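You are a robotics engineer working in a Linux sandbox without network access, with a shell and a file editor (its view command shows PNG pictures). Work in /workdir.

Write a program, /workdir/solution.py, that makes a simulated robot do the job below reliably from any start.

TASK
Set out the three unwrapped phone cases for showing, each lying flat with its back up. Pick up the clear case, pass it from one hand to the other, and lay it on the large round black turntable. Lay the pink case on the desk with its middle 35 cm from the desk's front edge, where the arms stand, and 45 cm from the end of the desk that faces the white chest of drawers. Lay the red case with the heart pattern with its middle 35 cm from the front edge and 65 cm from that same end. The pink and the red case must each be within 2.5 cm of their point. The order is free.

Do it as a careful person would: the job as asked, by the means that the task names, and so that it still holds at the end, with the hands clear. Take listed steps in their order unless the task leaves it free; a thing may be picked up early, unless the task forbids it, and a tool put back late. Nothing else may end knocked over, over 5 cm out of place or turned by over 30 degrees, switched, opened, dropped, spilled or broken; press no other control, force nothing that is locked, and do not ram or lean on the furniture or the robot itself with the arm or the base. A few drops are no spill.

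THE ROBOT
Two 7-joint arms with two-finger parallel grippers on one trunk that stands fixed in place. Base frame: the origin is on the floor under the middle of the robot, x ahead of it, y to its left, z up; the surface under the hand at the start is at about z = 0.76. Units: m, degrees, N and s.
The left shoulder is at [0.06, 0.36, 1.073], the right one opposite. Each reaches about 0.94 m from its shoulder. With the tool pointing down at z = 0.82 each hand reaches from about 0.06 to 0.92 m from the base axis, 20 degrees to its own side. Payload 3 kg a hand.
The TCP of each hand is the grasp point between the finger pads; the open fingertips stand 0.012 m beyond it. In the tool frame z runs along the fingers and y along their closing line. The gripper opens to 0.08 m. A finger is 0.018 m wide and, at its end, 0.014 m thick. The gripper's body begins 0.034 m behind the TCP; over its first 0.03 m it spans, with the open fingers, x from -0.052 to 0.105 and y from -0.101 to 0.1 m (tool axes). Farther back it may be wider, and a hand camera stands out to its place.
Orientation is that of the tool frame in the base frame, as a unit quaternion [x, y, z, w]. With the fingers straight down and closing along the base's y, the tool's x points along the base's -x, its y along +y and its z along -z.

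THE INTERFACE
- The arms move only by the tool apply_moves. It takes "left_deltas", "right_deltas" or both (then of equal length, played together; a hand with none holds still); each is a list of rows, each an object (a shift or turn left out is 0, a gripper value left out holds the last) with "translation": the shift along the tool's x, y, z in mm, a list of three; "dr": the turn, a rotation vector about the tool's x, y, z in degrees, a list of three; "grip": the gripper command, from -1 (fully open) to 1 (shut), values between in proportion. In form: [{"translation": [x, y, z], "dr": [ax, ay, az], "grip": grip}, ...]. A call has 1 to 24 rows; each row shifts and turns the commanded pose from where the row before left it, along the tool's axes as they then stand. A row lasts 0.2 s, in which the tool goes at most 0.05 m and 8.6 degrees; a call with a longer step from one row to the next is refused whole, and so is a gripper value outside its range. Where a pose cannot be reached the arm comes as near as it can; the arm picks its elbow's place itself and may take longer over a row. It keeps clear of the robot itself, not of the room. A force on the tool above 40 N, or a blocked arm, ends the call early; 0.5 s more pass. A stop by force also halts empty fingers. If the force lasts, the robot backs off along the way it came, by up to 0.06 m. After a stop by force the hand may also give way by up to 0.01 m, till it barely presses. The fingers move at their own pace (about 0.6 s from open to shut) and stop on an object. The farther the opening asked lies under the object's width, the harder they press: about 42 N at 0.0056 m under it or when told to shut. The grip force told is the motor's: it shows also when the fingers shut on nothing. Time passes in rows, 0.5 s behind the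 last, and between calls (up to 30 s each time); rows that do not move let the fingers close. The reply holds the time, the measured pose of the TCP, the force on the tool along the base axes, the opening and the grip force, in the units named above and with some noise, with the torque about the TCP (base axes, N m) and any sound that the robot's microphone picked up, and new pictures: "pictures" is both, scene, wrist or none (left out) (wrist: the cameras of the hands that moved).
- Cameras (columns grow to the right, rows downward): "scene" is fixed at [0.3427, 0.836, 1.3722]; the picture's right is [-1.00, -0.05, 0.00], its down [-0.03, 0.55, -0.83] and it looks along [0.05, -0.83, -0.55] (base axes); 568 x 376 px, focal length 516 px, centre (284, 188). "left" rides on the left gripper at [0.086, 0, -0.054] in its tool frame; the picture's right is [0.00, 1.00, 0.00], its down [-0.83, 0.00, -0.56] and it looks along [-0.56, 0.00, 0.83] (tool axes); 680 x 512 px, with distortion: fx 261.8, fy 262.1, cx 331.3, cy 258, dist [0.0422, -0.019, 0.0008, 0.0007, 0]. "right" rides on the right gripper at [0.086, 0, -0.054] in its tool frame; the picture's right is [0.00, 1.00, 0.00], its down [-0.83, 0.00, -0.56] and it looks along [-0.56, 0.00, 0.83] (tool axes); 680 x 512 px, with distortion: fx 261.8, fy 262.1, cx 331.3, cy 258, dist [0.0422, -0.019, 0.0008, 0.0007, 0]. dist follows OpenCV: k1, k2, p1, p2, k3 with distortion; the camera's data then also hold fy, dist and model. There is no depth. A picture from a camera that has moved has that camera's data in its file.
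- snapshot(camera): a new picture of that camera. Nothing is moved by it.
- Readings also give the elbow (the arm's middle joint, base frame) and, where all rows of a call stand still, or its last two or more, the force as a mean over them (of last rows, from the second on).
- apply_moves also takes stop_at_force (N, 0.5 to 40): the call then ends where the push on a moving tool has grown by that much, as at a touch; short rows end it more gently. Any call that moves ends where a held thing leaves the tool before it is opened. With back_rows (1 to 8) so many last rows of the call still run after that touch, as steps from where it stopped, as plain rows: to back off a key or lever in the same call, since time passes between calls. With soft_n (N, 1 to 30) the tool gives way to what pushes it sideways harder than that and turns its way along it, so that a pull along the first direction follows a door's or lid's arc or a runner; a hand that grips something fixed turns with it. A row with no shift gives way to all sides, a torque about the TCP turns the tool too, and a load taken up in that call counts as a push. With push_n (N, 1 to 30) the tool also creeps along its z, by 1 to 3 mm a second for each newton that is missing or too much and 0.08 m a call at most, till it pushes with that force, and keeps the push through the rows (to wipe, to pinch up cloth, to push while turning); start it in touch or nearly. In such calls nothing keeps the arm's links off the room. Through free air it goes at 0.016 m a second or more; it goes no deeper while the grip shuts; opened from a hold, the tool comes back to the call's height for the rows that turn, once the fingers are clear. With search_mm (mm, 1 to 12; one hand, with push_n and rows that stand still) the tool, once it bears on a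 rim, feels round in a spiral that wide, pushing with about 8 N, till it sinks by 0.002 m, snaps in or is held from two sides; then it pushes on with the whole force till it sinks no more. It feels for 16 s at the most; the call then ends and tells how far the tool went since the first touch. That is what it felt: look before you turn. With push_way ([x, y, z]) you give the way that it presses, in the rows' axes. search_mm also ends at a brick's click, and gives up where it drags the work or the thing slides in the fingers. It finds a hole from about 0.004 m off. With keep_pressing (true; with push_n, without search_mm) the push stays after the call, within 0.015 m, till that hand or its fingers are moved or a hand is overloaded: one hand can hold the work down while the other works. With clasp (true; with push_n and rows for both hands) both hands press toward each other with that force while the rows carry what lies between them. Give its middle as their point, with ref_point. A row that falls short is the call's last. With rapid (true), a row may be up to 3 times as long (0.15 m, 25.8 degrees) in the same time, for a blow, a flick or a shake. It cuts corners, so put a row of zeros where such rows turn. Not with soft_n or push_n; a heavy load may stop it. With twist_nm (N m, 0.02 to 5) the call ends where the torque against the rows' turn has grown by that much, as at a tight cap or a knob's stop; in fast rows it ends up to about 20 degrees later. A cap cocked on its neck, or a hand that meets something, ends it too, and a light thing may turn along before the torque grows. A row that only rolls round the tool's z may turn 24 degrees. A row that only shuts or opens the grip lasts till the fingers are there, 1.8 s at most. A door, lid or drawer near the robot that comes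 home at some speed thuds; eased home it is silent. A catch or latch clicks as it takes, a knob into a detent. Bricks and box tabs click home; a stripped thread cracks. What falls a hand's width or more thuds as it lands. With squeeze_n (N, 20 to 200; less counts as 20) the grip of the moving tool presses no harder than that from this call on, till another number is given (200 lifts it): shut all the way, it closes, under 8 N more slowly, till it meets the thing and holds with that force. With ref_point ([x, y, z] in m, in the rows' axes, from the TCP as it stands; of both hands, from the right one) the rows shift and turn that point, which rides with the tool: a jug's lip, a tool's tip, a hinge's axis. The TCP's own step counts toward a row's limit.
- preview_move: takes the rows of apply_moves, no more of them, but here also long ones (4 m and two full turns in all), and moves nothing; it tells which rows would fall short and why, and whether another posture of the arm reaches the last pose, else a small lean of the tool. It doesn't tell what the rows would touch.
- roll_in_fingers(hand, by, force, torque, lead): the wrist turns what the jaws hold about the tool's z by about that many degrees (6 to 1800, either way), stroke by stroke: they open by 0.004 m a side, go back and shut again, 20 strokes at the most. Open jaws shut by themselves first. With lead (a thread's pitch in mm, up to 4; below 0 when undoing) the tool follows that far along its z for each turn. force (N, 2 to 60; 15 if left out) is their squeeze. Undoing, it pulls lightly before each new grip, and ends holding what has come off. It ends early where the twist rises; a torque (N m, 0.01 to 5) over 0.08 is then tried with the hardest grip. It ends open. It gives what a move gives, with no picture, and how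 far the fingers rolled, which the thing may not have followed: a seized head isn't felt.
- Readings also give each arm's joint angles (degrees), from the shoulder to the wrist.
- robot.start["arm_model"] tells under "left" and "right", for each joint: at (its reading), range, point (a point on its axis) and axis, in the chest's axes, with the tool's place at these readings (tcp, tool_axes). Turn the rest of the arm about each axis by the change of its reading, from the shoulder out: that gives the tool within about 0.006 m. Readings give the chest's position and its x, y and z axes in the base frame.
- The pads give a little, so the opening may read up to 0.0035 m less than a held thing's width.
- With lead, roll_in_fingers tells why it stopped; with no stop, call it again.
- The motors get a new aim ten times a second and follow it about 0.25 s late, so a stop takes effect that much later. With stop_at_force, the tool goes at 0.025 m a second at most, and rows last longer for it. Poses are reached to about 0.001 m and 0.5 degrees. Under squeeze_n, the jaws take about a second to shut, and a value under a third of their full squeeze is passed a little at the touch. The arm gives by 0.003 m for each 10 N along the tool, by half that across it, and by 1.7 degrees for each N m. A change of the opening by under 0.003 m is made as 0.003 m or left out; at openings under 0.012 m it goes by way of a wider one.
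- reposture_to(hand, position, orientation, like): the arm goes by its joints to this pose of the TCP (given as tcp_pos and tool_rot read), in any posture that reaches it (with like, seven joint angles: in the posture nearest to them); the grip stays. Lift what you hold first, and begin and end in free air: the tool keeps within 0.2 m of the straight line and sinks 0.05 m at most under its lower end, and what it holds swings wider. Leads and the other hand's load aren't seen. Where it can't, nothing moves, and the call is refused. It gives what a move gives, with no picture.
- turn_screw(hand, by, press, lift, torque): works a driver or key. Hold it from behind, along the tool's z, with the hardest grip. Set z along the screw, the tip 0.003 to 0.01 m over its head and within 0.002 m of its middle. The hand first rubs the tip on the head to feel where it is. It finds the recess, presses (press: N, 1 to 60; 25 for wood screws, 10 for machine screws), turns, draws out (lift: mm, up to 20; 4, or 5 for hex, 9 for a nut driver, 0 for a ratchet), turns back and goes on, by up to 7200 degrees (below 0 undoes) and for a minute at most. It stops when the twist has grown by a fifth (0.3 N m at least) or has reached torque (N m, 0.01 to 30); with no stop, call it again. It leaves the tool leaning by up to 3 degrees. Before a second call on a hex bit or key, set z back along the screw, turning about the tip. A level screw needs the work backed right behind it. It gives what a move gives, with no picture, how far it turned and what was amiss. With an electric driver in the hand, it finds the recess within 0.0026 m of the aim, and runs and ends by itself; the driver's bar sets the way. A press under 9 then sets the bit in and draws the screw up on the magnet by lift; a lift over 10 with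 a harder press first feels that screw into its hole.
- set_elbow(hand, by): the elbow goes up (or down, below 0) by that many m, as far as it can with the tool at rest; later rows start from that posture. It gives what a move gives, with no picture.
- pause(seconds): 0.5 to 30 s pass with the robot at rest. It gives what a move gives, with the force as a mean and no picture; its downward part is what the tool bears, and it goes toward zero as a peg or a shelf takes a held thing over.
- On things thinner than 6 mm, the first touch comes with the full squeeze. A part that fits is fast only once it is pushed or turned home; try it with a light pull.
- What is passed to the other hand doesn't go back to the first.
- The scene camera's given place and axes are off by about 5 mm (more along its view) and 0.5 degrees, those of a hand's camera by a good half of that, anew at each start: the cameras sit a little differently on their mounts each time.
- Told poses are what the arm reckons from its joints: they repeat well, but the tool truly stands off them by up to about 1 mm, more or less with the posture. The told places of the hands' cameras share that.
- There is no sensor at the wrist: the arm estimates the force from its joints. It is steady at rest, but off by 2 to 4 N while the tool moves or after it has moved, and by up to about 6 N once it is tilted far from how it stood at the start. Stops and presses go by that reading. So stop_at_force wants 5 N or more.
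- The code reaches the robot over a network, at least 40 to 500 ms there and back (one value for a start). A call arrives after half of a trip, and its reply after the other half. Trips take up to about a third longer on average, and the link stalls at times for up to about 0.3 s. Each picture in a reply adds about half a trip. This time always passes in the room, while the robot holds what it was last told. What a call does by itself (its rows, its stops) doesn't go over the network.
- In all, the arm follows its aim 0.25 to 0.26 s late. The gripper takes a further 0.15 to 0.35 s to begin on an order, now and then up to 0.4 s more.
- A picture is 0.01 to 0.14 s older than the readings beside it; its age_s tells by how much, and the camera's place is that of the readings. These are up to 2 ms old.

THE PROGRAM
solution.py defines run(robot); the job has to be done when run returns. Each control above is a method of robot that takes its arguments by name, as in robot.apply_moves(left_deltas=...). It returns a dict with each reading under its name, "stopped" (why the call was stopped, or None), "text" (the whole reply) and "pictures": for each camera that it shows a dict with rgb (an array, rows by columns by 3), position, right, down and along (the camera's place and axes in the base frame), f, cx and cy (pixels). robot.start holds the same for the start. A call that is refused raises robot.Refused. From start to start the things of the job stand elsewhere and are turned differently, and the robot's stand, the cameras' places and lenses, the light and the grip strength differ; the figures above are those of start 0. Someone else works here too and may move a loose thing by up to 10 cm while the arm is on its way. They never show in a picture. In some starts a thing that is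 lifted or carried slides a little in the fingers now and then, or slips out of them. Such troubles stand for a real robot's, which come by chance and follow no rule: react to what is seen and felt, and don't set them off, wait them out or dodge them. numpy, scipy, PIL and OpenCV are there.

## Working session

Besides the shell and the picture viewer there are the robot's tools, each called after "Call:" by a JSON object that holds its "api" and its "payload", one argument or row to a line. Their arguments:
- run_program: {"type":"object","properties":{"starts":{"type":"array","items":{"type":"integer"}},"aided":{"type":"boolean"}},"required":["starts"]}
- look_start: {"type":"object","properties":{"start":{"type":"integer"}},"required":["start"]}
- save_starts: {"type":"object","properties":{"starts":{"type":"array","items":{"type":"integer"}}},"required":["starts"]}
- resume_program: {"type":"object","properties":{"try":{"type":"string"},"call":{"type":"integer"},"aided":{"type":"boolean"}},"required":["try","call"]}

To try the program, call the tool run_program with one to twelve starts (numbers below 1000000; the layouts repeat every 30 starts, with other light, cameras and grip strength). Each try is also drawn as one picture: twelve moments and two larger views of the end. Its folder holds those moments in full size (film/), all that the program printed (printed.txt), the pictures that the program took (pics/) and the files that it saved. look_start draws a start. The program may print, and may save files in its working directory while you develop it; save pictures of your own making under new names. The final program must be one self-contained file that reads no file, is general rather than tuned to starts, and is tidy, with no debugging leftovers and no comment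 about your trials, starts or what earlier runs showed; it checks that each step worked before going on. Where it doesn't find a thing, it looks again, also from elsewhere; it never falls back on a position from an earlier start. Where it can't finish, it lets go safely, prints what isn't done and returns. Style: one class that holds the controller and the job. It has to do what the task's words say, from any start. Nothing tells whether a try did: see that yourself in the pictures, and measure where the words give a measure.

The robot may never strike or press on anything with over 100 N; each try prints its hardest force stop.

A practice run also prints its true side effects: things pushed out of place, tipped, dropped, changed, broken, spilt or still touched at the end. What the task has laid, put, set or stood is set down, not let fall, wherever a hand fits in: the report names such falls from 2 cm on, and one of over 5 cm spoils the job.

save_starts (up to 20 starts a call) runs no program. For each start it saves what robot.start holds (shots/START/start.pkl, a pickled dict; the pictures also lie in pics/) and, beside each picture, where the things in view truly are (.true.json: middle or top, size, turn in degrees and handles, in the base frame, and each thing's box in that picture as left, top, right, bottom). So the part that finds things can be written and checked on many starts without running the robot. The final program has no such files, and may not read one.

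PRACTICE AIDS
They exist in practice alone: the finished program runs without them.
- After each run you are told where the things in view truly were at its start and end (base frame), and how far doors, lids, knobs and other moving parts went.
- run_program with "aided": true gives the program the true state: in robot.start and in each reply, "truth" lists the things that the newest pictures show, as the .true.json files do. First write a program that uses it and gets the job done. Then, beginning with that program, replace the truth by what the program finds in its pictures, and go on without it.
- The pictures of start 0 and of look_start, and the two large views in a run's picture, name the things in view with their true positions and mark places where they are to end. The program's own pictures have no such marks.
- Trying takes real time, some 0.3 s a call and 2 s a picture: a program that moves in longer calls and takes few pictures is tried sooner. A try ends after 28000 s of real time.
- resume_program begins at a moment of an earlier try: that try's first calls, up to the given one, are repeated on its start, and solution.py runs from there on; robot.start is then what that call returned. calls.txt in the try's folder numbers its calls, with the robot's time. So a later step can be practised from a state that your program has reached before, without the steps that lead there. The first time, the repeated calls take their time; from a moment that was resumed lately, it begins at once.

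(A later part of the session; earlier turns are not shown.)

View /workdir/runs/033_start1030/film.png

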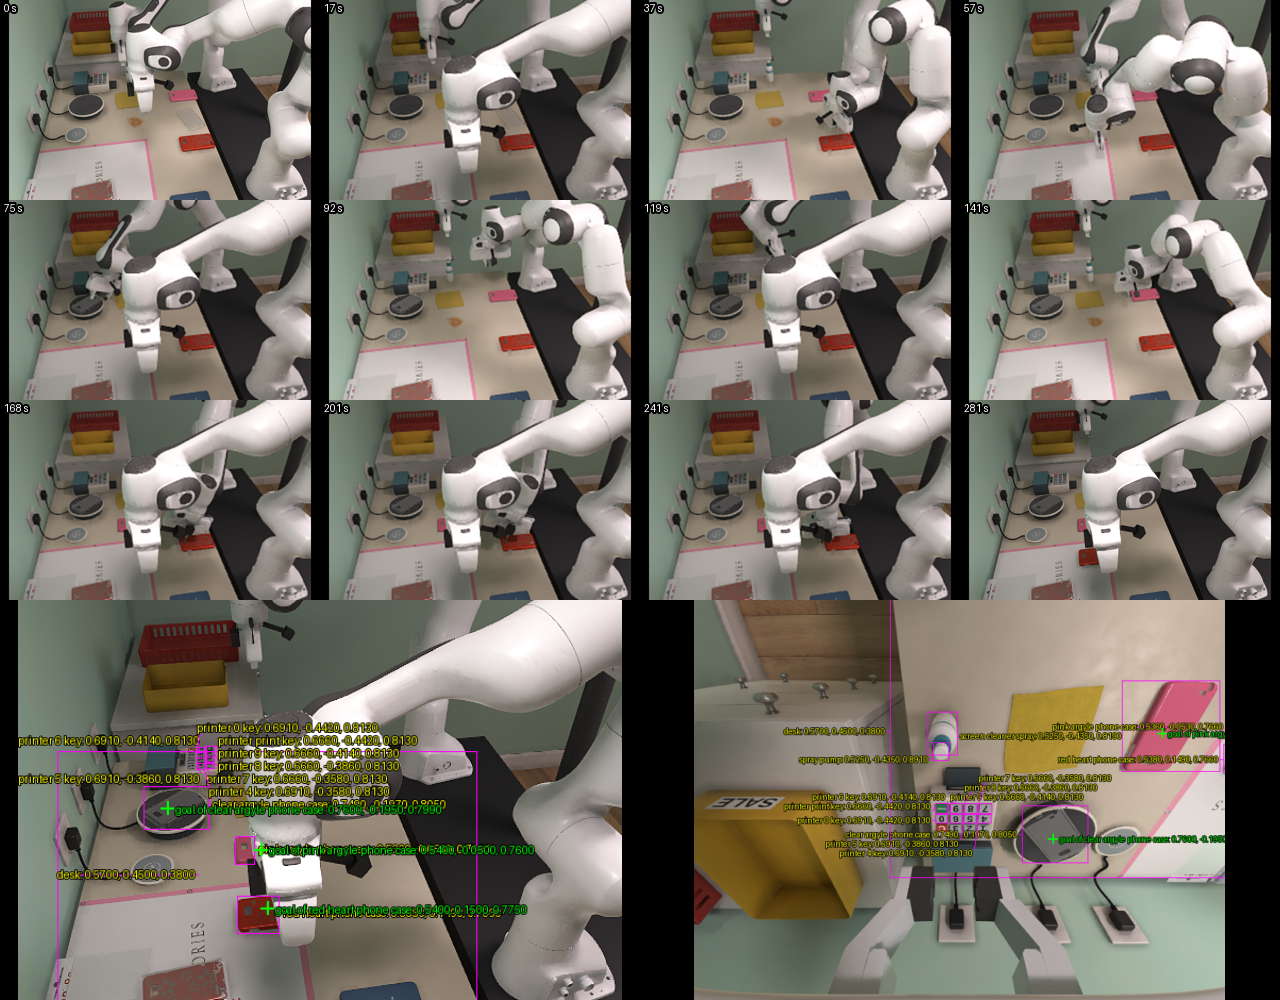

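Call:
{"api": "run_program", "payload": {
  "starts": [5050,7302]
}}

```text
start 5050: the program ran to its end; ended at 203 s after 102 calls; force stops 0; side effects: none; picture: runs/037_start5050/film.png
truly, at the start (base frame, m): clear argyle phone case middle [0.258, -0.042, 0.766], turned 16.0 degrees; turntable top [0.76, -0.195, 0.799], turned -90.0 degrees; pink argyle phone case middle [0.252, -0.236, 0.766], turned -90.0 degrees; right side of the desk top [0.59, -0.05, 0.76], turned -90.0 degrees; red heart phone case middle [0.268, 0.114, 0.766], turned -90.0 degrees; desk middle [0.571, 0.45, 0.38], turned -90.0 degrees; spray pump middle [0.525, -0.435, 0.891], slid to -0.0 (shut 0.0, open 0.006); printer 7 key middle [0.666, -0.358, 0.813], slid to -0.0 (shut 0.0, open 0.002); printer 8 key middle [0.666, -0.386, 0.813], slid to -0.0 (shut 0.0, open 0.002); printer 4 key middle [0.691, -0.358, 0.813], slid to -0.0 (shut 0.0, open 0.002); printer 5 key middle [0.691, -0.386, 0.813], slid to -0.0 (shut 0.0, open 0.002); printer 9 key middle [0.666, -0.414, 0.813], slid to -0.0 (shut 0.0, open 0.002); printer 1 key middle [0.716, -0.358, 0.813], slid to -0.0 (shut 0.0, open 0.002); printer 6 key middle [0.691, -0.414, 0.813], slid to -0.0 (shut 0.0, open 0.002); printer 2 key middle [0.716, -0.386, 0.813], slid to -0.0 (shut 0.0, open 0.002); printer print key middle [0.666, -0.442, 0.813], slid to -0.0 (shut 0.0, open 0.002)
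truly, at the end (base frame, m): clear argyle phone case middle [0.745, -0.193, 0.805], turned -50.0 degrees; turntable top [0.76, -0.195, 0.799], turned -89.0 degrees; pink argyle phone case middle [0.533, -0.047, 0.766], turned -90.0 degrees; right side of the desk top [0.59, -0.05, 0.76], turned -90.0 degrees; red heart phone case middle [0.533, 0.155, 0.766], turned -89.0 degrees; desk middle [0.571, 0.45, 0.38], turned -90.0 degrees; spray pump middle [0.525, -0.435, 0.891], slid to -0.0 (shut 0.0, open 0.006); screen cleaner spray middle [0.525, -0.435, 0.819], turned -90.0 degrees; printer 9 key middle [0.666, -0.414, 0.813], slid to -0.0 (shut 0.0, open 0.002); printer print key middle [0.666, -0.442, 0.813], slid to -0.0 (shut 0.0, open 0.002); printer 8 key middle [0.666, -0.386, 0.813], slid to -0.0 (shut 0.0, open 0.002); printer 7 key middle [0.666, -0.358, 0.813], slid to -0.0 (shut 0.0, open 0.002); printer 6 key middle [0.691, -0.414, 0.813], slid to -0.0 (shut 0.0, open 0.002); printer 0 key middle [0.691, -0.442, 0.813], slid to -0.0 (shut 0.0, open 0.002); printer 5 key middle [0.691, -0.386, 0.813], slid to -0.0 (shut 0.0, open 0.002); printer 4 key middle [0.691, -0.358, 0.813], slid to -0.0 (shut 0.0, open 0.002)
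truly, parts that move: spray pump slides from 0 (shut) to 6 (open) mm: -0 at the start, -0 to -0 on the way, -0 at the end; printer 7 key slides from 0 (shut) to 2 (open) mm: -0 at the start, -0 to -0 on the way, -0 at the end; printer 8 key slides from 0 (shut) to 2 (open) mm: -0 at the start, -0 to -0 on the way, -0 at the end; printer 4 key slides from 0 (shut) to 2 (open) mm: -0 at the start, -0 to -0 on the way, -0 at the end; printer 5 key slides from 0 (shut) to 2 (open) mm: -0 at the start, -0 to -0 on the way, -0 at the end; printer 9 key slides from 0 (shut) to 2 (open) mm: -0 at the start, -0 to -0 on the way, -0 at the end; printer 1 key slides from 0 (shut) to 2 (open) mm: -0 at the start, -0 to -0 on the way, -0 at the end; printer 6 key slides from 0 (shut) to 2 (open) mm: -0 at the start, -0 to -0 on the way, -0 at the end
All three cases are set out.

start 7302: the program ran to its end; ended at 179 s after 102 calls; force stops 0; side effects: none; picture: runs/037_start7302/film.png
truly, at the start (base frame, m): clear argyle phone case middle [0.323, 0.028, 0.766], turned 11.0 degrees; turntable top [0.76, -0.245, 0.799], turned -90.0 degrees; pink argyle phone case middle [0.304, -0.125, 0.766], turned -90.0 degrees; right side of the desk top [0.59, -0.1, 0.76], turned -90.0 degrees; red heart phone case middle [0.311, 0.224, 0.766], turned -90.0 degrees; desk middle [0.571, 0.4, 0.38], turned -90.0 degrees; spray pump middle [0.525, -0.485, 0.891], slid to -0.0 (shut 0.0, open 0.006); microfibre cloth middle [0.544, -0.302, 0.761], its own corners [[0.468, -0.236, 0.761], [0.479, -0.374, 0.761], [0.616, -0.367, 0.761], [0.605, -0.23, 0.761]], 100% lying open; turntable power key middle [0.682, -0.245, 0.776], slid to -0.0 (shut 0.0,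 open 0.002); printer 7 key middle [0.666, -0.408, 0.813], slid to -0.0 (shut 0.0, open 0.002); red flower phone case middle [0.716, 0.258, 0.767], turned -84.0 degrees; red flower case bag middle [0.713, 0.257, 0.767]; printer 4 key middle [0.691, -0.408, 0.813], slid to -0.0 (shut 0.0, open 0.002); printer 8 key middle [0.666, -0.436, 0.813], slid to -0.0 (shut 0.0, open 0.002); volume up key middle [0.493, 0.466, 0.764], slid to -0.0 (shut 0.0, open 0.001); screen cleaner spray middle [0.525, -0.485, 0.819], turned -90.0 degrees
truly, at the end (base frame, m): clear argyle phone case middle [0.751, -0.243, 0.805], turned -50.0 degrees; turntable top [0.76, -0.245, 0.799], turned -90.0 degrees; pink argyle phone case middle [0.536, -0.095, 0.766], turned -90.0 degrees; right side of the desk top [0.59, -0.1, 0.76], turned -90.0 degrees; red heart phone case middle [0.534, 0.108, 0.766], turned -90.0 degrees; desk middle [0.571, 0.4, 0.38], turned -90.0 degrees; spray pump middle [0.525, -0.485, 0.891], slid to -0.0 (shut 0.0, open 0.006); screen cleaner spray middle [0.525, -0.485, 0.819], turned -90.0 degrees; printer 7 key middle [0.666, -0.408, 0.813], slid to -0.0 (shut 0.0, open 0.002); printer 8 key middle [0.666, -0.436, 0.813], slid to -0.0 (shut 0.0, open 0.002); printer 9 key middle [0.666, -0.464, 0.813], slid to -0.0 (shut 0.0, open 0.002); printer print key middle [0.666, -0.492, 0.813], slid to -0.0 (shut 0.0, open 0.002); printer 4 key middle [0.691, -0.408, 0.813], slid to -0.0 (shut 0.0, open 0.002); printer 5 key middle [0.691, -0.436, 0.813], slid to -0.0 (shut 0.0, open 0.002); printer 6 key middle [0.691, -0.464, 0.813], slid to -0.0 (shut 0.0, open 0.002); printer 0 key middle [0.691, -0.492, 0.813], slid to -0.0 (shut 0.0, open 0.002)
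truly, parts that move: spray pump slides from 0 (shut) to 6 (open) mm: -0 at the start, -0 to -0 on the way, -0 at the end; turntable power key slides from 0 (shut) to 2 (open) mm: -0 at the start, -0 to -0 on the way, -0 at the end; printer 7 key slides from 0 (shut) to 2 (open) mm: -0 at the start, -0 to -0 on the way, -0 at the end; printer 4 key slides from 0 (shut) to 2 (open) mm: -0 at the start, -0 to -0 on the way, -0 at the end; printer 8 key slides from 0 (shut) to 2 (open) mm: -0 at the start, -0 to -0 on the way, -0 at the end; volume up key slides from 0 (shut) to 1 (open) mm: -0 at the start, -0 to -0 on the way, -0 at the end; volume down key slides from 0 (shut) to 1 (open) mm: -0 at the start, -0 to -0 on the way, -0 at the end; printer 1 key slides from 0 (shut) to 2 (open) mm: -0 at the start, -0 to -0 on the way, -0 at the end
All three cases are set out.
```

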